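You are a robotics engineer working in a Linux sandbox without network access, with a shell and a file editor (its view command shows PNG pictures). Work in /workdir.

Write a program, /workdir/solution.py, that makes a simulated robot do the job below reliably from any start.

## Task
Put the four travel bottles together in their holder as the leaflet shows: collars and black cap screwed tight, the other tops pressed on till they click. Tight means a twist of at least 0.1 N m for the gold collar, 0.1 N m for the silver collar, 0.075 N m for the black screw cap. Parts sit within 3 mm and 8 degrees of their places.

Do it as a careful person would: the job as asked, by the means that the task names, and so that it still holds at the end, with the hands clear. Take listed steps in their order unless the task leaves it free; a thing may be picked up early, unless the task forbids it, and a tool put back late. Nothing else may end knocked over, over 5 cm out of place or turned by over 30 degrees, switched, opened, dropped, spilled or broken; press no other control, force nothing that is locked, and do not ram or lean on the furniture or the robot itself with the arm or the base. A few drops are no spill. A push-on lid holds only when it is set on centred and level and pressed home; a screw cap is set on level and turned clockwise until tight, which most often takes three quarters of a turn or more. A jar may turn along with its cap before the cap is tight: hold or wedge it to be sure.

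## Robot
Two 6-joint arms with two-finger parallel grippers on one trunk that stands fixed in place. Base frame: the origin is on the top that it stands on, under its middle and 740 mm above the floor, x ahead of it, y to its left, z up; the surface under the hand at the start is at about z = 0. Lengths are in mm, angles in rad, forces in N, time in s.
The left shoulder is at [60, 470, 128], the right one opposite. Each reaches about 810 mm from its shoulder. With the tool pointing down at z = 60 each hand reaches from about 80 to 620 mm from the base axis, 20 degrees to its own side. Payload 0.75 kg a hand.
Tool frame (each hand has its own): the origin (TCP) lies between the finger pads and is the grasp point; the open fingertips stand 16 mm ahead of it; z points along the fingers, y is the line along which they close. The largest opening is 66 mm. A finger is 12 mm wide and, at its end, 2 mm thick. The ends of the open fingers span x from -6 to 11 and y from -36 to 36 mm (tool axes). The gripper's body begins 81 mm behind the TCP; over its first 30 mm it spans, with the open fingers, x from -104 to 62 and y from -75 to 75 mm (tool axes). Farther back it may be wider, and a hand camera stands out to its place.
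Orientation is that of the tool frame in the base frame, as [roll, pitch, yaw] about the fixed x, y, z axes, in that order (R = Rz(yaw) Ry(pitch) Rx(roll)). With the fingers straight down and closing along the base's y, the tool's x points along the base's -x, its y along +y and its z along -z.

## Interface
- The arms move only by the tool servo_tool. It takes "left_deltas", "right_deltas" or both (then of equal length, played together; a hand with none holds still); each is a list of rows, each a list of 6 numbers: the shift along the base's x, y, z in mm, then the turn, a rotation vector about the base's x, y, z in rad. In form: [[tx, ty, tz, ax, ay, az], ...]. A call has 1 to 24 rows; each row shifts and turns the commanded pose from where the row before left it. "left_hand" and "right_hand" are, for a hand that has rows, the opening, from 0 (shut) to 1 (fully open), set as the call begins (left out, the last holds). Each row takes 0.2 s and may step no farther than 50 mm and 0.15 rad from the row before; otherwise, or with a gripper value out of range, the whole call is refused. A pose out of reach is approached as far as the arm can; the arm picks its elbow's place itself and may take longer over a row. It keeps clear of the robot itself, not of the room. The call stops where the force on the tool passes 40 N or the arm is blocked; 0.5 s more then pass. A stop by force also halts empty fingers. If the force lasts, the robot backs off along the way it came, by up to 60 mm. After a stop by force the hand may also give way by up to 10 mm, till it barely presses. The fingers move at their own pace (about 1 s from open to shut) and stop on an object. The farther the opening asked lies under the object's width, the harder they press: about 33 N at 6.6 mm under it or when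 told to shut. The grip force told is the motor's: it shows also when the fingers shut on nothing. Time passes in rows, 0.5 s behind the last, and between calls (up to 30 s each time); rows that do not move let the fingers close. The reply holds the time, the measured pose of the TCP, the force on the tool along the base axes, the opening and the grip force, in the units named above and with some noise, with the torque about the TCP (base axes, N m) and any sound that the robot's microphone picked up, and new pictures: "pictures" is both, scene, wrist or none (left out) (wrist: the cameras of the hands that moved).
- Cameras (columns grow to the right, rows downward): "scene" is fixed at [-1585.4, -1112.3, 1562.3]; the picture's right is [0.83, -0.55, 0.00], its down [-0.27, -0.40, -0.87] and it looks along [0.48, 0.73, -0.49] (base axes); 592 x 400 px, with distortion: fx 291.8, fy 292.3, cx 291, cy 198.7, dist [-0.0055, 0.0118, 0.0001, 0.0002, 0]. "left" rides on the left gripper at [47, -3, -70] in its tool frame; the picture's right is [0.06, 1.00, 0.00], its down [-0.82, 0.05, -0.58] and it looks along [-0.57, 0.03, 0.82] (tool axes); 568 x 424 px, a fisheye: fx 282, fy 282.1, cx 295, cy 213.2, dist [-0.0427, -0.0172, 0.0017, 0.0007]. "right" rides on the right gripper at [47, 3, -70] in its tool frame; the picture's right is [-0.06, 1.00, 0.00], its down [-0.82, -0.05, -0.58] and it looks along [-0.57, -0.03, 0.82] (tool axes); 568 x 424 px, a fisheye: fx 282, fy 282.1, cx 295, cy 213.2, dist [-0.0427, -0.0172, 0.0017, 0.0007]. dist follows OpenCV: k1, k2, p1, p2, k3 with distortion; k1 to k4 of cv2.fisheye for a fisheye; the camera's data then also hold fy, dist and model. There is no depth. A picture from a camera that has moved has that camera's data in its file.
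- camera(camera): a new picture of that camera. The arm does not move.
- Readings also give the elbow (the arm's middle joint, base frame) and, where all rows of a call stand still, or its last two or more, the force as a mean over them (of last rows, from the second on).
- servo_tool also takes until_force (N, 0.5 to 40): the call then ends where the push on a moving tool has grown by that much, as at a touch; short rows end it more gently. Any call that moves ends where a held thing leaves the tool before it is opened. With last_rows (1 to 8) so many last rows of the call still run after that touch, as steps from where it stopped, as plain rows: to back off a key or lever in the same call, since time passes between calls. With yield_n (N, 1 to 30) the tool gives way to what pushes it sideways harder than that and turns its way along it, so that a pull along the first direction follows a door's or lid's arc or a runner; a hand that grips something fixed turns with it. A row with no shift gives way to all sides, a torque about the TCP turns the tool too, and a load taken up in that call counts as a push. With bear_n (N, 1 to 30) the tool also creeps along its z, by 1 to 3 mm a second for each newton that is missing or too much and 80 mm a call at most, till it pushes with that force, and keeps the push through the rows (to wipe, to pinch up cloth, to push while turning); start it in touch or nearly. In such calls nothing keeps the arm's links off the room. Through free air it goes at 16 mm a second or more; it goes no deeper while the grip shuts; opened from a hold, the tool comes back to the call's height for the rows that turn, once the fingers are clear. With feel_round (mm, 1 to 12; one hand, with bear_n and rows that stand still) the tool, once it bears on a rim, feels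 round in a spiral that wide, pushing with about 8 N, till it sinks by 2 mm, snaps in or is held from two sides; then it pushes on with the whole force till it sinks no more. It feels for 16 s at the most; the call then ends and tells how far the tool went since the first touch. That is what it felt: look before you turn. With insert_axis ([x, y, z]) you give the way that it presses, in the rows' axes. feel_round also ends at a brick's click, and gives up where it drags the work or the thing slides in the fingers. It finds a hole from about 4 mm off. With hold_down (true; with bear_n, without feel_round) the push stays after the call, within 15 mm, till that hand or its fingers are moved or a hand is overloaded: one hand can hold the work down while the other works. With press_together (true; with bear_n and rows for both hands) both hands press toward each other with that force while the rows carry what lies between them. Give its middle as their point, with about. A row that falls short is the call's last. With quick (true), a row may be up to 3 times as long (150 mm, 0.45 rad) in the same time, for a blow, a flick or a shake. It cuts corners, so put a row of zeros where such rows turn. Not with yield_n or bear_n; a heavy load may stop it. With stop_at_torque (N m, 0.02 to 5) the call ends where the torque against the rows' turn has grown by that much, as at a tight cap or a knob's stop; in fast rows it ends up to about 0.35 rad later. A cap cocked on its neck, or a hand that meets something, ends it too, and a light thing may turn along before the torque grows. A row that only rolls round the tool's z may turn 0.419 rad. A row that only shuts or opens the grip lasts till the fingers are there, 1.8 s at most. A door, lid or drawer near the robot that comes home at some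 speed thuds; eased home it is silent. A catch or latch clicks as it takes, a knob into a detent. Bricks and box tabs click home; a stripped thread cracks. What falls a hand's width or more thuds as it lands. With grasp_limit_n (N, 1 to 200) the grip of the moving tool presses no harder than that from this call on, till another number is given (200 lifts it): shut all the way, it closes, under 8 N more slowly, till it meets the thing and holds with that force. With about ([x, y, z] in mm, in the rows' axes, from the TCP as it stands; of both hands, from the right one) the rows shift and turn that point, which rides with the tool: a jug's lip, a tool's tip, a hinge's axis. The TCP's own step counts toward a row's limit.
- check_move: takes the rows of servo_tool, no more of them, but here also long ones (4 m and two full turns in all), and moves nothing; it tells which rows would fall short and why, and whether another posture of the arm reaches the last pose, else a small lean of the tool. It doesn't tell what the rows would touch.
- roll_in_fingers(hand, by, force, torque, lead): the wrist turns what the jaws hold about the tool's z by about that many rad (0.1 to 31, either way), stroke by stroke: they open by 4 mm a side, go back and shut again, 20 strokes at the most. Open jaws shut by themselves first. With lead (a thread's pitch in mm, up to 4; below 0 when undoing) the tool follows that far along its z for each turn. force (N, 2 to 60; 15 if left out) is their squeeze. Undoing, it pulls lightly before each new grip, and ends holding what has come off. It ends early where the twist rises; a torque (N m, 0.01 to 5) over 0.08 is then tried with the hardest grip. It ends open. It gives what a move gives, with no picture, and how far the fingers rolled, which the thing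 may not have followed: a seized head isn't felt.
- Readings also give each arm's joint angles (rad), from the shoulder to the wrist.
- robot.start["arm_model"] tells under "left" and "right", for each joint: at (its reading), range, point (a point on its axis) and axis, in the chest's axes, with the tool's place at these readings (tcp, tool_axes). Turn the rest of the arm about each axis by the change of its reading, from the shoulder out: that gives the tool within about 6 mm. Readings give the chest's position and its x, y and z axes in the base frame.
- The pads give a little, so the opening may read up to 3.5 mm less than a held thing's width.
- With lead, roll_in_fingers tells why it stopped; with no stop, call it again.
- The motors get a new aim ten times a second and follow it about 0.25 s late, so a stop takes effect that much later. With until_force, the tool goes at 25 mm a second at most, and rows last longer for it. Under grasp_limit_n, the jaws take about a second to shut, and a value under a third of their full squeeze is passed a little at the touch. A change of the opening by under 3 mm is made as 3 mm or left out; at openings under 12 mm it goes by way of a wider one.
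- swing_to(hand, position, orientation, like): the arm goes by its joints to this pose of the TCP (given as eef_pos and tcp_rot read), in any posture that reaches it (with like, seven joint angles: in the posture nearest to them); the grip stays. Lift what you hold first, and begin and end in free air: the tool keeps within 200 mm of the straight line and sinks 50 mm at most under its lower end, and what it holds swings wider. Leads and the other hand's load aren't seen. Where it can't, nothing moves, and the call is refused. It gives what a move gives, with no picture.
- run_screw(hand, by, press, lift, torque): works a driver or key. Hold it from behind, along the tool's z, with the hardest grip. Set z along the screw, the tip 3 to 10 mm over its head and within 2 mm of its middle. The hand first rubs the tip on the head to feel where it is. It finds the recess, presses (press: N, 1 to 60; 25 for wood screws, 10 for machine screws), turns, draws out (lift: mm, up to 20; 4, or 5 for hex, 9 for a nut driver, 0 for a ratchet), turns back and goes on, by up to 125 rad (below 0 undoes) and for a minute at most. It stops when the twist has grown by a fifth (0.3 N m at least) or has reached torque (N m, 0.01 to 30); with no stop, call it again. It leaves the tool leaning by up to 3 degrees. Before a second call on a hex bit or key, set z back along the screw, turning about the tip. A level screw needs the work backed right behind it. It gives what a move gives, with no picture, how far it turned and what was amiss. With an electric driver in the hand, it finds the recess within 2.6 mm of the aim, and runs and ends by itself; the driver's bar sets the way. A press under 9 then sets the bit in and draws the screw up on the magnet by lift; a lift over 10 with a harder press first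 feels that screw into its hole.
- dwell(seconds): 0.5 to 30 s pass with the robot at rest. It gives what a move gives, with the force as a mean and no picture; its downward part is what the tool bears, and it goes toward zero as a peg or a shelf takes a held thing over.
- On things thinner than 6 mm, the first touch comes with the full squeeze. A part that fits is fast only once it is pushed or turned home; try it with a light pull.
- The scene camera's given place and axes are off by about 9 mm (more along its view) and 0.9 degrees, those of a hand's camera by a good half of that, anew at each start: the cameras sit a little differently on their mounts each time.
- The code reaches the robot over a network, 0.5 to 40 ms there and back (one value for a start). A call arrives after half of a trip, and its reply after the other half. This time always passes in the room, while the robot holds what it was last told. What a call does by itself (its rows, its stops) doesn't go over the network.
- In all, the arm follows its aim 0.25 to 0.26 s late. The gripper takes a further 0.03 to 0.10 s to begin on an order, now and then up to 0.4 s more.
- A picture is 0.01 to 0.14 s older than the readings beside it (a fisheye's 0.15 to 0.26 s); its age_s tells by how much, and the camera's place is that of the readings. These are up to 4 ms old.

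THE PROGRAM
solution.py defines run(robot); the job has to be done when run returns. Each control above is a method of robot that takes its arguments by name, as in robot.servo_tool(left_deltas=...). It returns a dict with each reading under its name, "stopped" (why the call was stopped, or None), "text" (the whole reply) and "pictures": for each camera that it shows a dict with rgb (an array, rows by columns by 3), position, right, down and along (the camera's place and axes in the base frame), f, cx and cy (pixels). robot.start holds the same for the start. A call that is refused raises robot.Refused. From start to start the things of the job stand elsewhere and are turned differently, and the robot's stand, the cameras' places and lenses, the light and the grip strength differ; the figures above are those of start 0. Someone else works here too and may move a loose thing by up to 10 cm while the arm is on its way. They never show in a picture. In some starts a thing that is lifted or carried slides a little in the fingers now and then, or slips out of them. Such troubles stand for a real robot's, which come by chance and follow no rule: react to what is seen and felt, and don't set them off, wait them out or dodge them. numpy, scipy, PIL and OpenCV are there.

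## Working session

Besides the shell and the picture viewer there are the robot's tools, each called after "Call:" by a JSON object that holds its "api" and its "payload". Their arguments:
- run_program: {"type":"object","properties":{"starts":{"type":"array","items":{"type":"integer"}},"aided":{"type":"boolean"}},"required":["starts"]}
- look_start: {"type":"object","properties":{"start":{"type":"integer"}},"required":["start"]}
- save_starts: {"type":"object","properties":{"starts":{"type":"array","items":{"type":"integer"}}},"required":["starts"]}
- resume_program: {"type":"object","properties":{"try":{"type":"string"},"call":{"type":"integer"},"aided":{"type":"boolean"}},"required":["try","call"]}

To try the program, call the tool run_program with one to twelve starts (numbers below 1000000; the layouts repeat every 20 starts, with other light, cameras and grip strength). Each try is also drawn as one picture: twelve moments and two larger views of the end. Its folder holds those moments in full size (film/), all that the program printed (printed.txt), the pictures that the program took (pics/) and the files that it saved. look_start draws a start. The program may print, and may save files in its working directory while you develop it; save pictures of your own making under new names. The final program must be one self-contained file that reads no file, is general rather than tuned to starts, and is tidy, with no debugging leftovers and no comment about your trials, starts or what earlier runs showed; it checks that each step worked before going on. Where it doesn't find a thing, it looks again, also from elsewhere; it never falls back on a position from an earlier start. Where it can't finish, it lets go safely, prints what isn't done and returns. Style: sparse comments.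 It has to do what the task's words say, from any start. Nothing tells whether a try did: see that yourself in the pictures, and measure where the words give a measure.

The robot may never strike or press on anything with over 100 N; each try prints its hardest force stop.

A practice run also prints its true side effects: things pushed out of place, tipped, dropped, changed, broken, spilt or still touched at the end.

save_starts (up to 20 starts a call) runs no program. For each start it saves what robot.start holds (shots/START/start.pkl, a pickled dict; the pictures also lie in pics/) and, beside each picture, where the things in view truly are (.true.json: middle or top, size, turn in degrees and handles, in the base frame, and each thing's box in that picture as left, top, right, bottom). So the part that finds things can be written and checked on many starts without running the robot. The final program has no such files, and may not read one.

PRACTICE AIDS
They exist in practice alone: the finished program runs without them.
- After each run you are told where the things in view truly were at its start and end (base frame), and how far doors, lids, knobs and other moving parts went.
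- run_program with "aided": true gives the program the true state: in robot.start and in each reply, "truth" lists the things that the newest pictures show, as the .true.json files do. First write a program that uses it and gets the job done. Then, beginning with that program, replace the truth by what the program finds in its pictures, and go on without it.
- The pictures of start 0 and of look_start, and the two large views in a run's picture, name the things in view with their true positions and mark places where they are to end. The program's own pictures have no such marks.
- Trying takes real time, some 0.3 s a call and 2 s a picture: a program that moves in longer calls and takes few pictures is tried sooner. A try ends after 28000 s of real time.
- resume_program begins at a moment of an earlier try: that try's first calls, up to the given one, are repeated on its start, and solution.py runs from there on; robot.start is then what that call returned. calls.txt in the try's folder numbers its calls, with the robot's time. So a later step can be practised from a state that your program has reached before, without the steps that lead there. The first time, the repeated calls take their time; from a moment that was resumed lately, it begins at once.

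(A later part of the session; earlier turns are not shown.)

```bash
cd /workdir && cat src/d_scene.py src/d_sight.py
```

```text
# ---------------------------------------------------------------- where things and hands truly are

# For each arm: joint zeros, joint flex under load, base pose, camera mount, and what the model leaves out.
ZERO, FLEX, BASE, MOUNT, REST = slice(0, 6), slice(6, 10), slice(10, 16), slice(16, 22), slice(22, 28)
ARM_SIGMA = np.r_[np.array([1.5, 1.2, 1.2, 4, 1.5, 2.5, .4, .8, 1, 1]) * DEG, 3, 3, 2, [.4 * DEG] * 3,
                  5, 5, 5, [.9 * DEG] * 3, .7, .7, .7, [.2 * DEG] * 3]


def spread(shift, turn):
    """Covariance of a pose from its deviations in mm and degrees."""
    return np.diag(np.r_[np.broadcast_to(shift, 3), np.broadcast_to(turn, 3) * DEG] ** 2)


def both(R):
    return np.kron(np.eye(2), R)


class Body:
    """T is the pose on the table, or in the tool's frame while a hand holds it; None while it is lost."""

    def __init__(self, name, shape):
        self.name, self.shape, self.T, self.hand, self.at = name, shape, None, None, None


class Scene:
    """One Kalman filter over both arms' errors and all bodies' poses."""

    def __init__(self, link, bodies):
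        self.link, self.bodies = link, bodies
        self.at = {h: slice(28 * i, 28 * i + 28) for i, h in enumerate(HANDS)}
        for i, body in enumerate(bodies):
            body.at = slice(56 + 6 * i, 62 + 6 * i)
        self.x = np.zeros(56)
        self.P = np.diag(np.r_[ARM_SIGMA, ARM_SIGMA, np.zeros(6 * len(bodies))] ** 2)
        self.seen_from = {h: link.joints(h) for h in HANDS}
        self.mounts, self.grey = {}, dict.fromkeys(HANDS)
        self.jaws = {h: Body('jaws', JAWS) for h in HANDS}
        for h in HANDS:
            picture, reply = link.reply['pictures'][h], link.reply
            u, _, vt = np.linalg.svd(np.array([picture['right'], picture['down'], picture['along']]).T)
            tool = pose(Rotation.from_euler('xyz', reply[h + '_tcp_rot']).as_matrix(), reply[h + '_eef_pos'])
            self.mounts[h] = inv(tool) @ pose(u @ vt, picture['position'])
            self.jaws[h].T, self.jaws[h].hand = np.eye(4), h
            self.view(h, picture)

    def kept(self, h, q):
        moved = norm(q - self.seen_from[h])
        return math.exp(-(moved + .03 * (moved > 0)) / .4)

    def tool(self, h, q=None):
        """The true tool pose at these joint readings, and its rate with the state."""
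        q = self.link.joints(h) if q is None else q
        x, load, kept = self.x[self.at[h]], gravity_load(h, q)[1:5], self.kept(h, q)
        true = q + x[ZERO] + np.r_[0, x[FLEX] * load, 0]
        T, rates = shifted(fk(h, true), -shoulder(h)), jacobian(h, true)
        J = np.zeros((6, len(self.P)))
        J[:, self.at[h]] = np.c_[rates, rates[:, 1:5] * load, carry_over(T[:3, 3]), np.zeros((6, 6)), kept * np.eye(6)]
        return nudged(pose(rot(x[BASE][3:]), shoulder(h) + x[BASE][:3]) @ T, kept * x[REST]), J

    def joints_for(self, h, goal):
        """The readings at which the true tool stands at `goal`; None if out of reach."""
        x = self.x[self.at[h]]
        goal = shifted(inv(pose(rot(x[BASE][3:]), shoulder(h) + x[BASE][:3])) @ goal, shoulder(h))
        q = ik(h, goal)
        for _ in range(2):
            if q is None:
                return None
            true = ik(h, nudged(goal, -self.kept(h, q) * x[REST]))
            q = None if true is None else true - x[ZERO] - np.r_[0, x[FLEX] * gravity_load(h, q)[1:5], 0]
        return q if slack(q) > 0 else None

    def riding(self, h, q, T, at):
        tool, J = self.tool(h, q)
        J = carry_over(tool[:3, :3] @ T[:3, 3]) @ J
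        if at:
            J[:, at] += both(tool[:3, :3])
        return tool @ T, J

    def mount(self, h):
        return nudged(self.mounts[h], self.x[self.at[h]][MOUNT])

    def camera(self, view):
        first = self.at[view.h].start + MOUNT.start
        return self.riding(view.h, view.joints[view.h], self.mount(view.h), slice(first, first + 6))

    def placed(self, body, view=None):
        if body.hand:
            return self.riding(body.hand, view and view.joints[body.hand], body.T, body.at)
        J = np.zeros((6, len(self.P)))
        J[:, body.at] = np.eye(6)
        return body.T, J

    def relative(self, view, body):
        (C, JC), (T, JT) = self.camera(view), self.placed(body, view)
        return inv(C) @ T, both(C[:3, :3].T) @ (JT - carry_over(T[:3, 3] - C[:3, 3]) @ JC)

    def put(self, body, T, noise, J=None, hand=None):
        """Gives the body a new pose whose error is J times the state's error, plus noise."""
        J = np.zeros((6, len(self.P))) if J is None else J
        rows = J @ self.P
        own = rows @ J.T + noise
        self.P[body.at], self.P[:, body.at] = rows, rows.T
        self.P[body.at, body.at] = own
        body.T, body.hand = T, hand

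    def put_on(self, body, parent, T, noise):
        J = carry_over(parent.T[:3, :3] @ T[:3, 3]) @ self.placed(parent)[1]
        self.put(body, parent.T @ T, noise, J)

    def put_in_hand(self, body, h, noise):
        self.arrive(h, self.link.joints(h))
        (tool, JH), (T, JT) = self.tool(h), self.placed(body)
        J = both(tool[:3, :3].T) @ (JT - carry_over(T[:3, 3] - tool[:3, 3]) @ JH)
        self.put(body, inv(tool) @ T, noise, J, h)

    def let_go(self, body, noise):
        self.arrive(body.hand, self.link.joints(body.hand))
        T, J = self.placed(body)
        self.put(body, T, noise, J)

    def know(self, body, H, miss, sigma):
        """Takes in that H times a twist of the body's pose should be `miss`."""
        PH = self.P[:, body.at] @ H.T
        gain = PH @ np.linalg.inv(H @ PH[body.at] + np.diag(np.square(sigma)))
        self.move_by(gain @ miss)
        self.P = self.P - gain @ PH.T

    def arrive(self, h, q):
        kept, first = self.kept(h, q), self.at[h].start + REST.start
        rest = slice(first, first + 6)
        self.x[rest] *= kept
        self.P[rest] *= kept
        self.P[:, rest] *= kept
        self.P[rest, rest] += np.diag((1 - kept ** 2) * ARM_SIGMA[REST] ** 2)
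        self.seen_from[h] = q

    def view(self, h, picture):
        view = View(picture, h, {k: self.link.joints(k) for k in HANDS}, {k: self.link.opening(k) for k in HANDS})
        view.balance(self.camera(view)[0], self.grey[h])
        self.grey[h] = view.grey
        return view

    def hands_in(self, view):
        for h in HANDS:
            tool = self.tool(h, view.joints[h])[0]
            for side, shape in FINGERS.items():
                yield shape, tool @ pose(p=(0, side * view.openings[h] / 2, 0))
            if h != view.h:
                yield WRIST_PARTS, tool

    def others(self, view, body=None):
        """Everything else that can be in the way of the view, in the camera's frame."""
        into = inv(self.camera(view)[0])
        shapes = [(b.shape, self.placed(b, view)[0]) for b in self.bodies if b is not body and b.T is not None]
        return [(shape, into @ T) for shape, T in shapes + list(self.hands_in(view))]

    def fit(self, view, image, body, noise=0.):
        self.arrive(view.h, view.joints[view.h])
        T, H = self.relative(view, body)
        into = both(T[:3, :3] @ body.T[:3, :3].T)
        S = H @ self.P @ H.T + into @ (noise + np.zeros((6, 6))) @ into.T
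        others = [] if body.shape is JAWS else self.others(view, body)
        return Fit(view.lens, image, body.shape, T, S, others, body.hand == view.h)

    def move_by(self, step):
        self.x = self.x + step[:56]
        for body in self.bodies:
            if body.T is not None and step[body.at].any():
                body.T = nudged(body.T, step[body.at])

    def mismatch(self, view, body, fit):
        """Chi-square of a fit against the scene as it stands."""
        T, H = self.relative(view, body)
        A, pull = fit.information, fit.pull - fit.information @ twist_to(fit.T, T)
        return pull @ np.linalg.solve(A + A @ H @ self.P @ H.T @ A + np.linalg.inv(spread(3, 10)), pull)

    def absorb(self, view, body, fit):
        self.arrive(view.h, view.joints[view.h])
        total = np.zeros(len(self.P))
        for _ in range(4):
            T, H = self.relative(view, body)
            PH = self.P @ H.T
            gain = PH @ np.linalg.inv(np.eye(6) + fit.information @ H @ PH)
            step = gain @ (fit.pull - fit.information @ (twist_to(fit.T, T) - H @ total)) - total
            total += step
            self.move_by(step)
            if norm((H @ step)[3:]) < .01:
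                break
        self.P = self.P - gain @ fit.information @ PH.T
        self.P = (self.P + self.P.T) / 2

    def memo(self):
        return self.x.copy(), self.P.copy(), dict(self.seen_from), [(b.T, b.hand) for b in self.bodies]

    def restore(self, memo):
        self.x, self.P, self.seen_from = memo[0].copy(), memo[1].copy(), dict(memo[2])
        for body, (T, hand) in zip(self.bodies, memo[3]):
            body.T, body.hand = T, hand
# A stance is the angle of a part's axis from the upright.
UPRIGHT, LYING, INVERTED, LEANING = 0, 90, 180, (20, 45, 70, 110)
ROLLING = 'blue cap', 'black screw cap', 'red bulb', 'roller ball'
ENDS_ALIKE = *ROLLING, 'spray head', 'silver collar'


class Part(Body):
    """Its origin is the middle of its lower end, and its z points to its upper end."""

    def __init__(self, name, shape, stance):
        super().__init__(name, shape)
        self.usual, self.square = stance, name in POCKETS
        self.height, self.width = shape.high[2], 2 * shape.high[0]
        self.foot = 2 * shape.corners[shape.corners[:, 2] < .5, 0].max()
        self.home = None
        self.lose(None)

    def lose(self, T):
        self.hint = None if T is None else apply(T, self.shape.centre)
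        self.sure = T is None and self.usual == UPRIGHT
        self.T, self.hand, self.on, self.fast, self.tries = None, None, None, False, 0
        self.twists, self.turned, self.stalls, self.pressed, self.pinched = [], 0., 0, False, np.zeros(3)

    @property
    def stance(self):
        return UPRIGHT if self.T[2, 2] > .75 else INVERTED if self.T[2, 2] < -.75 else LYING

    @property
    def middle(self):
        return apply(self.T, self.shape.centre)

    @property
    def ends_in_doubt(self):
        return self.name in ENDS_ALIKE and not self.sure

    @property
    def stances(self):
        """Those to look for, once it may have fallen."""
        return sorted((UPRIGHT, LYING, INVERTED), key=lambda s: s != self.usual) + list(LEANING if self.home else ())

    def grounded(self, R, spot):
        return pose(R, np.r_[spot - (R @ self.shape.centre)[:2], -(self.shape.corners @ R[2]).min()])

    def resting(self, stance, spot, yaw, roll=0.):
        slope = stance - PROPPED.get(self.name, 0) * (stance == LYING)
        return self.grounded(rz(yaw) @ ry(slope * DEG) @ rz(roll), spot)

    def doubt(self, T, shift, turn, about=None):
        """Covariance of the pose, from deviations about the part's middle or another point."""
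        A = carry_over(T[:3, 3] - (apply(T, self.shape.centre) if about is None else about))
        return A @ spread(shift, turn) @ A.T

    def guesses(self, stance, spot):
        tipped = stance not in (UPRIGHT, INVERTED)
        yaws = range(0, 360, 30) if tipped else range(0, 90, 18) if self.square else [0]
        rise, tilt = (4, 9) if stance in LEANING else (.2, .2)
        for yaw, roll in itertools.product(yaws, (0, 45) if tipped and self.square else [0]):
            T = self.resting(stance, spot, yaw * DEG, roll * DEG)
            T = shifted(T, T[:3, :3] @ (self.shape.centre - self.shape.bulk) * [1, 1, 0])
            yield T, self.doubt(T, (4, 4, rise), (tilt, tilt, 12 * (len(yaws) > 1)))


class Sight:
    """Finds things in the pictures and keeps the scene up to date."""

    def __init__(self, link):
        self.holder, self.rack, self.leaflet = Body('holder', HOLDER), Body('rack', RACK), Body('leaflet', LEAFLET)
        self.parts = {name: Part(name, shape, LYING if name in (*ROLLING, *HANGS) else UPRIGHT)
                      for name, shape in SHAPES.items()}
        self.scene = Scene(link, [self.holder, self.rack, self.leaflet, *self.parts.values()])

    def track(self, view, body, image=None, leeway=None, least=.55):
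        """Takes the body's place in this picture into the scene. It may have moved by `leeway` since last seen."""
        scene, image = self.scene, view.image() if image is None else image
        fit, moved = scene.fit(view, image, body), False
        if leeway is not None and fit.count and (fit.quality < .85 or fit.surprise > 40):
            loose = scene.fit(view, image, body, leeway)
            gain = loose.count * loose.quality / (fit.count * fit.quality + 1)
            if fit.surprise < 40:
                moved = loose.quality > fit.quality + .15 and gain > 1.15
            else:
                moved = loose.quality > fit.quality - .05 and loose.count > .7 * fit.count
            fit = loose if moved else fit
        fit.taken = fit.count >= 12 and fit.quality > least and fit.surprise < 40
        if fit.taken:
            if leeway is not None and (moved or scene.mismatch(view, body, fit) > 22):
                self.loosen(body, leeway)
            scene.absorb(view, body, fit)
        return fit

    def borne_by(self, body):
        return [part for part in self.parts.values() if part.on is body]

    def loosen(self, body, noise):
        """The body may have moved, with all that is on it."""
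        rows = np.zeros((len(self.scene.P), 6))
        for part in [body] + self.borne_by(body):
            rows[part.at] = carry_over(part.T[:3, 3] - body.T[:3, 3])
        self.scene.P += rows @ noise @ rows.T

    def tell_ends(self, view, part):
        """Turns the part end for end if its outline, or the rim of its mouth, fits better so."""
        scene, image, scores = self.scene, view.image(), []
        poses = part.T, part.T @ pose(ry(math.pi), part.height * UP)
        if part.stance == LYING:
            poses = part.T, pose(p=part.middle) @ pose(rz(math.pi)) @ pose(p=-part.middle) @ part.T
        doubts = [part.doubt(T, (2, 2, .2), (0, 0, 3)) for T in poses]
        for part.T, doubt in zip(poses, doubts):
            fit = scene.fit(view, image, part, doubt)
            rim = part.shape.edges[fit.rows, 13] == RIM if fit.count else np.zeros(0, bool)
            scores.append(fit.quality + (fit.found[rim].mean() if rim.sum() > 12 else .42))
        part.T = poses[0]
        if scores[1] > scores[0]:
            scene.put(part, poses[1], doubts[1])
            self.track(view, part, image)

    def track_best(self, body, views, starts):
        """Tracks the body through the views from each of these states of the scene, and keeps the best outcome."""
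        images, ranked = [view.image() for view in views], []
        for memo in starts:
            self.scene.restore(memo)
            quality = np.mean([self.track(view, body, image).quality for view, image in zip(views, images)])
            ranked.append((quality, self.scene.memo()))
        quality, memo = max(ranked, key=lambda r: r[0])
        self.scene.restore(memo)
        return quality

    def find_mount(self, h, views):
        """Finds how the camera sits on the hand, from the fingers in its pictures."""
        scene, starts = self.scene, []
        for offset in itertools.product((0, -7, 7), repeat=3):
            scene.x[scene.at[h]][MOUNT][:3] = offset
            starts.append(scene.memo())
        self.track_best(scene.jaws[h], views, starts)

    def calibrate(self, views):
        """Finds the holder, and from it each arm's errors. False unless both cameras have seen it well."""
        scene, holder, found = self.scene, self.holder, []
        for view in views:
            search = Search(scene, [view])
            score, T, scale = search.fixture(holder, (.92, 1, 1.08))
            if score > .2:
                camera = search.cameras[0]
                T = shifted(T, (camera[:3, 3] - T[:3, 3] - 26 * UP) * (1 - 1 / scale))
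                fit = Fit(view.lens, view.image(), HOLDER, inv(camera) @ T, spread(5, 3), scene.others(view))
                if fit.quality > .65 and fit.count > 120:
                    found.append((view, fit, (camera @ fit.T)[:2, 3]))
        spot = np.median([f[2] for f in found] or [(0, 0)], 0)
        found = [f for f in found if norm(f[2] - spot) < 90]
        if any(sum(f[0].h == h for f in found) < 2 for h in HANDS):
            return False
        scene.put(holder, pose(p=[*spot, 0]), spread((50, 50, 0), (0, 0, 5)))
        for h in HANDS:
            self.find_mount(h, [view for view in views if view.h == h][:3])
        prior = scene.P.copy()
        for view, fit, _ in found:
            soft = np.linalg.inv(np.eye(6) + fit.information @ spread(1, 1.5))
            fit.information, fit.pull = soft @ fit.information, soft @ fit.pull
            scene.absorb(view, holder, fit)
        for _ in range(2):
            fits = [(view, scene.fit(view, view.image(), holder, spread(1, .3))) for view in views]
            scene.P = prior.copy()
            for view, fit in fits:
                if fit.quality > .6 and fit.count > 60:
                    scene.absorb(view, holder, fit)
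        return True

    def sketch(self, body, views):
        """Places a fixture roughly, from its plan view."""
        body.T = None
        score, T, _ = Search(self.scene, views).fixture(body)
        if score > .3:
            self.scene.put(body, T, spread(0, 0))
        return body.T is not None

    def find_rack(self, views):
        scene, rack, starts = self.scene, self.rack, []
        if not self.sketch(rack, views):
            return False
        rough, memo, views = rack.T, scene.memo(), self.nearest(views, rack.T[:3, 3], 8)
        for along in range(-48, 49, 12):
            scene.put(rack, rough @ pose(p=(0, along, 0)), spread((4, 4, 0), (0, 0, 2)))
            starts.append(scene.memo())
        if len(views) > 1 and self.track_best(rack, views, starts) > .6:
            return True
        scene.restore(memo)
        return False

    def nearest(self, views, point, n):
        ranked = []
        for view in views:
            P = apply(inv(self.scene.camera(view)[0]), point)
            hidden = any(crossings(shape, T, P[None], 2.)[0] < .6 for shape, T in self.scene.others(view))
            if view.lens.shows(view.lens.project(P), 15) and not hidden:
                ranked.append((norm(P) / unit(P)[2] ** .5, view))
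        return [view for _, view in sorted(ranked, key=lambda r: r[0])[:n]]

    def try_poses(self, part, views, guesses):
        """How well the part fits in the best of these poses at one spot, and the scene as it would then be."""
        scene, memo, ranked = self.scene, self.scene.memo(), []
        views, best = self.nearest(views, apply(guesses[0][0], part.shape.centre), 4), (0., None)
        images = [view.image() for view in views]
        for T, noise in guesses if views else ():
            scene.put(part, T, noise)
            fit = scene.fit(views[0], images[0], part)
            ranked.append((fit.count and fit.quality + .3 * fit.filled - .002 * fit.surprise, T, noise))
        for _, T, noise in sorted(ranked, key=lambda r: -r[0])[:3]:
            scene.restore(memo)
            scene.put(part, T, noise)
            fits = [self.track(view, part, image, least=.4) for view, image in zip(views, images)]
            score = sum(f.count ** .5 * f.quality * ramp(f.filled, .2, .6) * math.exp(-f.surprise / 100)
                        for f in fits if f.count) / (1 + sum(f.count ** .5 for f in fits))
            if score > best[0]:
                best = score, scene.memo()
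        scene.restore(memo)
        return best

    def is_there(self, part, views):
        """Whether a loose part still shows where it was."""
        return self.try_poses(part, views, [(part.T, part.doubt(part.T, (2, 2, .2), (.2, .2, 4)))])[0] > .6

    def hung(self, part, hole):
        T = pose(self.rack.T[:3, :3], hole - HANGS[part.name] * UP)
        return [(T, part.doubt(T, (2, 2, .5), (1, 1, 0)))]

    def hole_for(self, part, views):
        """The hanging parts look much alike, so all that are sought share out the rack's free holes together."""
        sought = [self.parts[name] for name in HANGS if self.parts[name].T is None]
        free = [hole for hole in apply(self.rack.T, [(0, y, RACK.high[2]) for y in HOLES])
                if all(norm((other.middle - hole)[:2]) > 15 for other in self.borne_by(self.rack))]
        scores = [[self.try_poses(other, views, self.hung(other, hole))[0] for hole in free] for other in sought]
        return free[linear_sum_assignment(scores, maximize=True)[1][sought.index(part)]]

    def may_lie_at(self, spots, level):
        """Which of the spots are on the open table or, for a raised level, on the holder."""
        points = np.c_[spots, np.full(len(spots), 15)]
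        if level:
            return HOLDER.distance(apply(inv(self.holder.T), points)) < 2
        clear = (spots[:, 0] > TABLE_EDGE) & (spots[:, 0] < self.holder.T[0, 3] + BACKGROUND.low[0])
        for h in HANDS:
            clear &= norm(spots - shoulder(h)[:2]) > 135
        return clear & (self.leaflet.T is None or LEAFLET.distance(apply(inv(self.leaflet.T), points)) > 15)

    def candidates(self, part, search, stances):
        """Groups of poses to try, each with what the part would stand on, and how unlikely that is."""
        levels = [(0, search)]
        if part.name in HANGS:
            yield self.hung(part, self.hole_for(part, search.views)), self.rack, 0
        if part.home:
            T, base = part.home
            yield [(T, part.doubt(T, (1, 1, 2), (1, 1, 0)))], base, 0
            tipped = [T @ pose(rz(yaw * DEG) @ ry(50 * DEG), -2 * UP) for yaw in range(0, 360, 30)]
            yield [(T, part.doubt(T, 2, 10)) for T in tipped], None, .04
            levels.append((HOLDER.high[2], Search(self.scene, search.views, self.holder)))
        for stance, (level, search) in itertools.product(stances, levels):
            z = level + apply(part.resting(stance, (0, 0), 0), part.shape.centre)[2]
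            spots, strengths = search.spots(part, z)
            possible = np.nonzero(self.may_lie_at(spots, level))[0]
            for k in possible[:2 if level or stance in LEANING else 12 if stance == part.usual else 6]:
                if strengths[k] > .35 * strengths[possible[0]]:
                    guesses = [(shifted(T, level * UP), doubt) for T, doubt in part.guesses(stance, spots[k])]
                    yield guesses, None, .12 * (stance == INVERTED) + .08 * (stance in LEANING)

    def find(self, part, search, stances, least):
        """Puts the part where it fits best, if that is good enough; else notes that spot as worth a closer look."""
        best = .4, 0., None, None
        for guesses, on, penalty in self.candidates(part, search, stances):
            score, memo = self.try_poses(part, search.views, guesses)
            if score - penalty > best[0]:
                best, part.hint = (score - penalty, score, memo, on), apply(guesses[0][0], part.shape.centre)
            if best[0] > .85:
                break
        _, score, memo, on = best
        if score > least - .08 * part.square:
            self.scene.restore(memo)
            part.on = on
            search.exclude(part)
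        return part.T is not None
```

```bash
cd /workdir && cat src/i_plan.py src/k_job.py
```

```text
# ---------------------------------------------------------------- choosing grasps

SPINS = np.arange(0, 360, 15) * DEG
LEANS = sorted({sign * lean for lean in (0, 15, 30, 45, 52, 60, 75, 90, 110, 125, 132, 140) for sign in (1, -1)})
SKEW = np.where(np.arange(len(SPINS)) % 6, np.inf, 0)
PLUMB = -.98
STAGING_AREAS = (180, 0), (380, 0), (260, -270), (260, 270)


class Grip:
    """T is the part's pose in the tool; the fingers meet it that far up its axis, where it is that wide."""

    def __init__(self, R, at, depth, width, cost=0., aside=0., give=4.):
        self.T = pose(R, [aside, 0, depth] - at * R[:, 2])
        self.at, self.width, self.cost, self.give = at, width, cost, give

    def holds(self, opening, margin=0.):
        return -self.give - margin < opening - self.width < 2 + margin

    def clears(self, shape):
        """Whether the fingers keep off the wider pieces of the part."""
        wider = [solid for solid in shape.solids if solid.corners[:, 0].max() > self.width / 2 + .5]
        points = apply(inv(self.T), FINGER_POINTS + [0, self.width / 2, 0])
        return not wider or Shape(*wider).distance(points).min() > 2.5


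class Step:
    """Where a part goes and how it is handled.

    seat: height of its lower end over the bottle's foot (a bottle's: over the table); rest: how far above that it
    comes to rest before it is fixed; gates: the heights above the seat at which it has to pass a rim;
    at, width, depth: where on the part, and how far along the tool's z, it is gripped;
    onto: the part that it is centred on.
    """

    def __init__(self, name, bottle, seat, rest, gates, at, width, depth, onto=None, screwed=False):
        self.name, self.bottle, self.seat, self.rest, self.gates = name, bottle, seat, rest, gates
        self.onto, self.screwed = onto or bottle, screwed
        shape, self.grips = SHAPES[name], {}
        length = shape.high[2]
        for lean in LEANS:
            R = tool_axes(0, lean * DEG).T
            for up in range(4):
                grip = Grip(R, at + up, depth, width, give=GIVE.get(name, 4))
                if grip.clears(shape):
                    self.grips[lean] = grip
                    break
            if name in POCKETS and abs(lean) > 40:
                across_corners = math.sqrt(2) * shape.corners[:, :2].sum(1).max()
                self.grips['faces', lean] = Grip(R, .55 * length - 4, 8, 2 * shape.high[0], 1 + SKEW)
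                self.grips['corners', lean] = Grip(R, .55 * length - 4, 8, across_corners, 3 + np.roll(SKEW, 3))
            if name in HANGS and abs(lean) > 40:
                self.grips['tube', lean] = Grip(R, HANGS[name] / 2, 11.5, 2 * shape.solids[0].corners[:, 0].max(), 3.)
            if name == 'gold collar' and abs(lean) > 40:
                self.grips['flange', lean] = Grip(R, 1, depth, 2 * shape.high[0], 4.)
        for side in (1, -1) if name in ROLLING else ():
            self.grips['ends', side] = Grip(rot([side * math.pi / 2, 0, 0]), length / 2, depth, length, 2., give=8.)
        self.pushes = [Grip(tool_axes(0, lean * DEG).T, length, 16, 6, aside=2.5) for lean in (0, 10, -10)]
        self.from_above = [self.grips[lean] for lean in (0, 15, -15) if lean in self.grips]
        self.pointed, self.shallow = name in HANGS, gates[-1] - rest < 3

    def slant_cost(self, hold):
        """A part that barely engages is pressed home before it is let go, which takes a grip from straight above."""
        return 12. * (self.shallow and hold[2, 2] > PLUMB)


STEPS = [
    Step('spray bottle', None, 8, 0, [18], 69.5, 19.2, 11.5),
    Step('dropper bottle', None, 8, 0, [18], 63.5, 16.2, 11.5),
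    Step('roller bottle', None, 8, 0, [18], 69.5, 14.2, 11.5),
    Step('dabber bottle', None, 8, 0, [18], 49.5, 16.2, 11.5),
    Step('spray pump', 'spray bottle', 12.5, 0, [61.5, 7.5], 71, 12.1, 10),
    Step('pipette', 'dropper bottle', 10.5, 0, [57.5], 67, 8.2, 10),
    Step('roller ball', 'roller bottle', 66, 2.5, [8], 14, 14, 12.5),
    Step('glass stopper', 'dabber bottle', 12, 1, [42, 8], 54, 17.3, 9),
    Step('gold collar', 'spray bottle', 65, 5, [33, 11], 10, 27.2, 11.5, screwed=True),
    Step('silver collar', 'dropper bottle', 59, 4.5, [25, 12], 8.5, 24, 10.5, screwed=True),
    Step('black screw cap', 'roller bottle', 64, 4.5, [25, 10], 18, 22, 10, screwed=True),
    Step('spray head', 'spray bottle', 91, 6, [7], 8.5, 14, 10.5, 'spray pump'),
    Step('red bulb', 'dropper bottle', 73, 2, [11], 17, 17.8, 11.5, 'pipette'),
    Step('blue cap', 'spray bottle', 67, 2, [38, 12], 30, 33.7, 7)]
STEP_OF = {step.name: step for step in STEPS}


class Place:
    """A pose to put a part in, the cost of each grasp there, and the cost of the rest of the way.

    squared: the part fits there only in quarter turns about its axis.
    """

    def __init__(self, T, lift, costs, onward, squared=False):
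        self.T, self.lift, self.costs, self.onward = T, lift, costs, onward
        self.turns = SKEW if squared else np.zeros(len(SPINS))


class Planner(Desk):
    due = None

    def base(self, step):
        return self.parts[step.bottle] if step.bottle else self.sight.holder

    def target(self, step):
        if step.bottle:
            bottle, mate = self.base(step).T, self.parts[step.onto]
            aside = apply(inv(bottle) @ mate.T, [0, 0, mate.height])[:2] if mate.on else (0, 0)
            return bottle @ pose(p=(*aside, step.seat))
        return self.base(step).T @ pose(p=(0, POCKETS[step.name][0], step.seat))

    def lift(self, part):
        """How far the part has to rise to come free."""
        return max(30, part.on.T[2, 3] + part.on.shape.high[2] - part.T[2, 3] + 10 if part.on else 0)

    def rating(self, h, part, tool, width, lift):
        """The cost of working at this tool pose; infinite where it is out of reach or too tight."""
        if tool[2, 2] > -.4 or abs(tool[2, 1]) > .45 or slack(ik(h, tool)) < -.03:
            return np.inf
        gap = self.room.gap(tool, width + 8, [part], floor=6, limit=10)
        postures = [self.scene.joints_for(h, shifted(tool, z * UP)) for z in (0, lift)] if gap > -1 else [None]
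        if min(map(slack, postures)) < .04 or self.room.arm_gap(h, postures[0]) < 10:
            return np.inf
        tilt = math.acos(min(1, -tool[2, 2]))
        tightness = 4 * ramp(gap, 7, 0) ** 2 + 8 * ramp(gap, 1, -1)
        posture = max(map(strain, postures)) + self.hands[h].qualms(postures[1])
        return posture + tightness + 6 * tool[2, 1] ** 2 + .5 * tilt + .6 * tilt ** 2

    def ratings(self, h, part, T, hold, width, lift):
        tools = T @ np.array([pose(rz(spin)) for spin in SPINS]) @ inv(hold)
        return np.array([self.rating(h, part, tool, width, lift) for tool in tools])

    def costs(self, step, T, lift):
        """For each hand, grip and spin: the cost of gripping the part where it has the pose T."""
        return np.array([[self.ratings(h, self.parts[step.name], T, grip.T, grip.width, lift) + grip.cost / 2
                          for grip in step.grips.values()] for h in HANDS])

    def free_spots(self, part):
        grid = np.stack(np.meshgrid(np.arange(120, 480, 15), np.arange(-400, 401, 15), 15), -1).reshape(-1, 3)
        room = distance_to(grid, self.room.shapes([part]), 80)
        return [grid[np.argmin(norm(grid[:, :2] - area) + 12 * (80 - room)), :2] for area in STAGING_AREAS]

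    def places(self, step):
        """The part's own place, if its step is due; then poses on the table from which it could be taken afresh."""
        part, own = self.parts[step.name], None
        if step is self.due:
            target, lift = self.target(step), step.gates[0] + 20
            slants = [[step.slant_cost(grip.T)] for grip in step.grips.values()]
            own = Place(target, lift, self.costs(step, target, lift) + slants, 0., part.square)
            yield own
        stances = [(UPRIGHT, 0, 0)] if part.height < 3.45 * part.foot else []
        stances += itertools.product([LYING], range(0, 360, 45), (0, 45)[:1 + part.square])
        spots = self.free_spots(part)
        for spot, (stance, yaw, roll) in itertools.product(spots, stances):
            T = part.resting(stance, spot, yaw * DEG, roll * DEG)
            costs = self.costs(step, T, 30)
            onward = min((costs.min(2) + own.costs.min(2)).min(), 30) if own else 0
            toppled = stance == LYING and part.usual == UPRIGHT
            yield Place(T, 30, costs, 2.5 + onward + 4 * toppled + 2 * (roll > 0), part.square and toppled)
        for spot in spots if part.hand else ():
            yield Place(part.grounded(self.scene.placed(part)[0][:3, :3], spot), 30, None, 60.)

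    def plan(self, step):
        """The hand, grip and spin to take the part with; None if there is no way."""
        part, best = self.parts[step.name], (np.inf,)
        start = self.costs(step, part.T, self.lift(part) + 3)
        start[HANDS.index(OTHER[self.active])] += .3
        for place in self.places(step):
            turns = [np.roll(place.turns, k) for k in range(len(SPINS))]
            total = start[..., None] + place.costs[..., None, :] + turns + place.onward
            best = min(best, (total.min(), *np.unravel_index(total.argmin(), total.shape)))
            if best[0] < 5.5 or np.isinf(start.min()):
                break
        if np.isfinite(best[0]):
            return HANDS[best[1]], list(step.grips.values())[best[2]], SPINS[best[3]]

    def destination(self, step, width, reluctance):
        """Where to put the held part, given how it lies in the fingers: the place and the spin about its axis."""
        part, best = self.parts[step.name], (np.inf, None, None)
        for place in self.places(step):
            total = self.ratings(part.hand, part, place.T, part.T, width, place.lift) + place.turns
            total += place.onward or reluctance
            if total.min() < best[0]:
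                best = total.min(), place, SPINS[total.argmin()]
            if best[0] < 5.5:
                break
        if np.isinf(best[0]):
            raise Trouble('nowhere to put it')
        return best[1:]

    def approach(self, step, grips, wound=False):
        """The hand, grip and spin for a part on its place, by the first grip that will do; if asked, wound back."""
        part = self.parts[step.name]
        for grip in grips:
            costs = np.array([self.ratings(h, part, part.T, grip.T, grip.width, 22) + .3 * (h != self.active)
                              for h in HANDS])
            costs += [8 * (part.pinched @ part.T[:3, :3] @ rz(spin) @ grip.T[1, :3]) ** 2 for spin in SPINS]
            if np.isfinite(costs.min()):
                i, k = np.unravel_index(costs.argmin(), costs.shape)
                h = HANDS[i]
                if wound:
                    k = min(np.nonzero(np.isfinite(costs[i]))[0], key=lambda n: SIDE[h] * self.scene.joints_for(
                        h, part.T @ pose(rz(SPINS[n])) @ inv(grip.T))[5])
                return h, grip, SPINS[k]
        raise Trouble('no way to grip it')
# ---------------------------------------------------------------- the job

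class Job(Handler):
    surveys, in_doubt = 0, False

    def check_end(self, part):
        """From afar a part's two ends can look alike: looks closely which is which."""
        headings, slopes, distance = np.arange(-90, 91, 30) * DEG, (35, 20), 140
        if part.stance == LYING:
            mouth = (part.shape.edges[:, 13] == RIM).any()
            headings = (np.array([0, 180, 20, -20, 160, 200]) + 90 * (not mouth)) * DEG + math.atan2(*part.T[1::-1, 2])
            slopes, distance = (50, 35) if mouth else (20, 35, 10), 125
        view = self.look_at(part.middle, headings, distance, slopes) or self.look_at(part.middle, headings, 175, slopes)
        if view:
            self.observe(view)
            self.sight.tell_ends(view, part)
            if not self.observe(view, part)[0]:
                raise Lost(part)
            part.sure = True

    def glance(self, point, headings, distance):
        view = self.look_at(point, np.array(headings) * DEG, distance, (20, 35))
        if view:
            self.observe(view)
        return [view] if view else []

    def survey_anew(self):
        self.surveys += 1
        return self.survey(NEAR + OUTER, self.surveys)

    def seek(self, part, views=()):
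        """Looks round where the part last was, then everywhere, and closely at whatever may be it."""
        views, last, checked = list(views), part.hint, []
        rounds = [(-15, 0, 15), (-70, -50, -30), (30, 50, 70)] * (last is not None) + [None]

        def shown_in(pictures, least=.7):
            return bool(pictures) and self.sight.find(part, Search(self.scene, pictures), part.stances, least)

        part.hint = last if views else None
        while True:
            if part.hint is not None and len(checked) < 4 and all(norm(part.hint - spot) > 15 for spot in checked):
                checked.append(part.hint)
                new = self.glance(part.hint, (-90, -60, -30), 160) + self.glance(part.hint, (10, 40, 70, 100), 160)
                if shown_in(new):
                    return True
            elif rounds:
                headings = rounds.pop(0)
                new = self.glance(last * [1, 1, 0], headings, 240) if headings else self.survey_anew()
            else:
                return shown_in(views, .62)
            views += new
            if shown_in(views):
                return True

    def locate(self, views, disturbed):
        """Finds the parts whose places aren't known: all in these views first, then one by one."""
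        search, lost = Search(self.scene, views), [part for part in self.parts.values() if part.T is None]
        for part in lost:
            self.sight.find(part, search, part.stances if disturbed else [] if part.name in HANGS else [part.usual], .7)
        for part in lost:
            if part.T is None:
                self.seek(part, views)

    def take_stock(self):
        """Finds the fixtures and all the parts."""
        sight, views = self.sight, []
        for change in (0, 3, 2):
            views += self.survey(NEAR, change)
            if (sight.holder.T is not None or sight.calibrate(views)) and sight.sketch(sight.rack, views):
                break
        if sight.holder.T is None:
            raise Trouble('the holder is not to be seen')
        self.room.background = [(BACKGROUND, pose(p=sight.holder.T[:3, 3]))]
        sight.sketch(sight.leaflet, views)
        for change in (0, 3, 2):
            outer, sight.rack.T = self.survey(OUTER, change), None
            for view in outer:
                self.observe(view)
            views += outer
            if sight.find_rack(views):
                break
        else:
            raise Trouble('the rack is not to be seen')
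        if sight.leaflet.T is None:
            sight.sketch(sight.leaflet, views)
        self.locate(views, False)

    def take_stock_again(self):
        """A part that fell may have knocked others, or two may have been mixed up."""
        views = self.survey_anew()
        for view in views:
            self.observe(view)
        for part in self.loose_parts():
            if not self.sight.is_there(part, views):
                part.lose(part.T)
        self.locate(views, True)

    def loose_parts(self):
        return [part for part in self.parts.values() if part.T is not None and not part.on and not part.hand]

    def fetch(self, step):
        """Picks the part up; if it is hemmed in, a neighbour instead."""
        part = self.parts[step.name]
        if part.ends_in_doubt:
            self.check_end(part)
        near = [other for other in self.loose_parts() if other is not part and norm(other.middle - part.middle) < 90]
        for other in [part] + sorted(near, key=lambda other: norm(other.middle - part.middle)):
            lift, grasp = self.lift(other), self.plan(STEP_OF[other.name])
            if grasp:
                return self.take(STEP_OF[other.name], *grasp).rise(lift, free=False)
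        raise Lost(part, 'no way to grip it')

    def deliver(self, step):
        part = self.parts[step.name]
        hand = self.hands[part.hand]
        self.check_hold(hand)
        reluctance = 8 * (part.tries + part.ends_in_doubt) + step.slant_cost(part.T)
        place, spin = self.destination(step, self.grip.width, reluctance)
        if place.onward:
            return self.set_down(part, hand, place.T @ pose(rz(spin)))
        part.tries += 1
        self.insert(step, hand, spin)
        plumb = hand.tool[2, 2] < PLUMB
        if step.shallow and plumb:
            return self.press_or_lift(step, hand)
        if step.rest and not step.screwed:
            part.fast = self.press(hand, (10, 16, 22) if plumb else (), step.rest + 2)
        self.leave(step, hand)

    def screw(self, step):
        hand = self.take(step, *self.approach(step, [step.grips[0]], wound=True))
        self.parts[step.name].fast = self.stroke(step, hand)
        self.leave(step, hand)

    def click(self, step):
        """Presses the part home with the fingertips, unless it is narrow and isn't seen to stand there."""
        part, self.link.heard = self.parts[step.name], ''
        hand, goal, seen = self.come_to(step, *self.approach(step, step.pushes), opening=step.pushes[0].width)
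        part.pressed = True
        if seen or part.width > 25:
            hand.ease(goal(4))
            hand.settle(goal(4), height=2)
            hand.ease(goal(-1.5), speed=.1, free=False)
            part.fast = self.press(hand, (10, 16, 22, 28), step.rest + 6)
            hand.push(0, 1)
            self.leave(step, hand)

    def askew(self, step):
        return step.rest and self.base(step).T[2, 2] < math.cos(2.5 * DEG)

    def straighten(self, step):
        """Frees a bottle that has jammed aslant in its pocket, by its top."""
        part, bottle = self.parts[step.name], STEP_OF[step.bottle]
        hand = self.take(step, *self.approach(step, step.from_above))
        T = self.scene.placed(part)[0]
        level = pose(turn_onto(T[:3, 2], UP) @ T[:3, :3], self.target(bottle)[:3, 3] + step.seat * UP) @ inv(part.T)
        hand.ease(shifted(level, 3 * UP), free=False)
        hand.settle(shifted(level, 3 * UP))
        hand.ease(level, free=False)
        for other in STEPS:
            if self.parts[other.name] in self.stack(step):
                self.seat(other)
        self.leave(step, hand)

    def tug(self, step):
        """Grips a part that gave no click, to press it again."""
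        self.link.heard = ''
        self.press_or_lift(step, self.take(step, *self.approach(step, step.from_above)))

    def press_or_lift(self, step, hand):
        """Presses the gripped part home; failing a click, lifts it to see whether its bottle comes along.

        It may hold only because it is jammed aslant, so it has to do so again after a crosswise grip has righted it.
        """
        part, bottle = self.parts[step.name], self.base(step)
        part.fast = self.press(hand, (10, 16, 22, 28), step.rest + 2)
        if part.fast:
            return self.leave(step, hand)
        hand.push(0, 1)
        low = hand.tool
        hand.rise(14, speed=.15, look=True, free=False)
        view = hand.view()
        image, standing, qualities = view.image(), bottle.T, []
        for share in (1, .6, 0):
            bottle.T = shifted(standing, share * (hand.tool[:3, 3] - low[:3, 3]))
            qualities.append(self.scene.fit(view, image, bottle, spread(.7, 1.5)).quality)
        holds = max(qualities) > qualities[-1]
        part.pressed, part.fast, part.pinched = holds, holds and part.pinched.any(), holds * low[:3, 1]
        if holds:
            hand.ease(low, free=False)
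            hand.push(5, 2)
            self.leave(step, hand)
        else:
            part.tries += 1
            self.bumped = True
            self.jostled(step)
            hand.rise(step.gates[0] + 10, free=False)

    def recover(self, trouble):
        hand = self.hands[self.active]
        lost = trouble.part if isinstance(trouble, Lost) else None
        if hand.held and not self.grip.holds(hand.opening, 1):
            lost, self.in_doubt = hand.held, True
        if lost and lost.on is self.sight.rack:
            self.in_doubt = True
            for part in self.sight.borne_by(lost.on):
                part.lose(part.T)
        elif lost:
            lost.lose(self.scene.placed(lost)[0])
        hand.mishaps.append(hand.bound_for)
        if isinstance(trouble, Blocked):
            hand.arm.forget_aim()
        if not hand.held:
            hand.grip(STROKE if hand.tool[2, 3] > 150 else hand.opening + 8)
        if isinstance(trouble, Blocked):
            hand.arm.run([hand.raised(hand.arm.q, 30)], .3, free=False)

    def carry_out(self, step):
        part, troubles, straightened, placed = self.parts[step.name], 0, 0, None
        self.due = step
        for hand in self.hands.values():
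            hand.mishaps.clear()
        for _ in range(40):
            held = self.hands[self.active].held
            part.home = shifted(self.target(step), step.rest * UP), self.base(step)
            try:
                if held:
                    placed = None
                    self.deliver(STEP_OF[held.name])
                elif self.in_doubt:
                    self.in_doubt = False
                    self.take_stock_again()
                elif part.T is None:
                    if not self.seek(part):
                        if placed is None:
                            troubles += 2
                            raise Trouble('not found')
                        part.T, part.pressed = placed, True
                        self.seat(step)
                elif part.on is not self.base(step):
                    self.fetch(step)
                elif step.screwed and not part.fast:
                    self.screw(step)
                elif step.rest and not part.fast and (part.pressed or step.pointed):
                    self.tug(step)
                elif step.rest and not part.fast:
                    self.click(step)
                elif self.askew(step) and straightened < 2:
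                    straightened += 1
                    self.straighten(step)
                else:
                    return
            except Trouble as trouble:
                troubles += 1
                placed = part.T if part.on is self.base(step) else placed
                self.recover(trouble)
                if troubles > 8:
                    raise
        raise Trouble('too many tries')

    def lay_down(self, hand):
        """Lowers the held part right where it is until it touches, and lets go."""
        part = hand.held
        lowest = apply(self.scene.placed(part)[0], part.shape.corners)[:, 2].min()
        hand.rise(-lowest, speed=.1, free=False, until_force=12)
        self.release(part, hand)
        hand.rise(50)

    def withdraw(self):
        """Sets down whatever is held, and parks the hand."""
        hand, self.due = self.hands[self.active], None
        for attempt in range(4):
            try:
                if hand.held and attempt < 2:
                    self.deliver(STEP_OF[hand.held.name])
                elif hand.held:
                    self.lay_down(hand)
                return hand.travel(station(hand.h, *PARKED), STROKE)
            except Trouble as trouble:
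                self.recover(trouble)
        hand.grip(STROKE)


def run(robot):
    job, open_steps = Job(robot), list(STEPS)
    try:
        job.take_stock()
        while open_steps:
            job.carry_out(open_steps[0])
            open_steps.pop(0)
    except Exception as trouble:
        print(f'Stopped ({trouble}). Not in place: ' + ', '.join(step.name for step in open_steps))
    job.withdraw()
```

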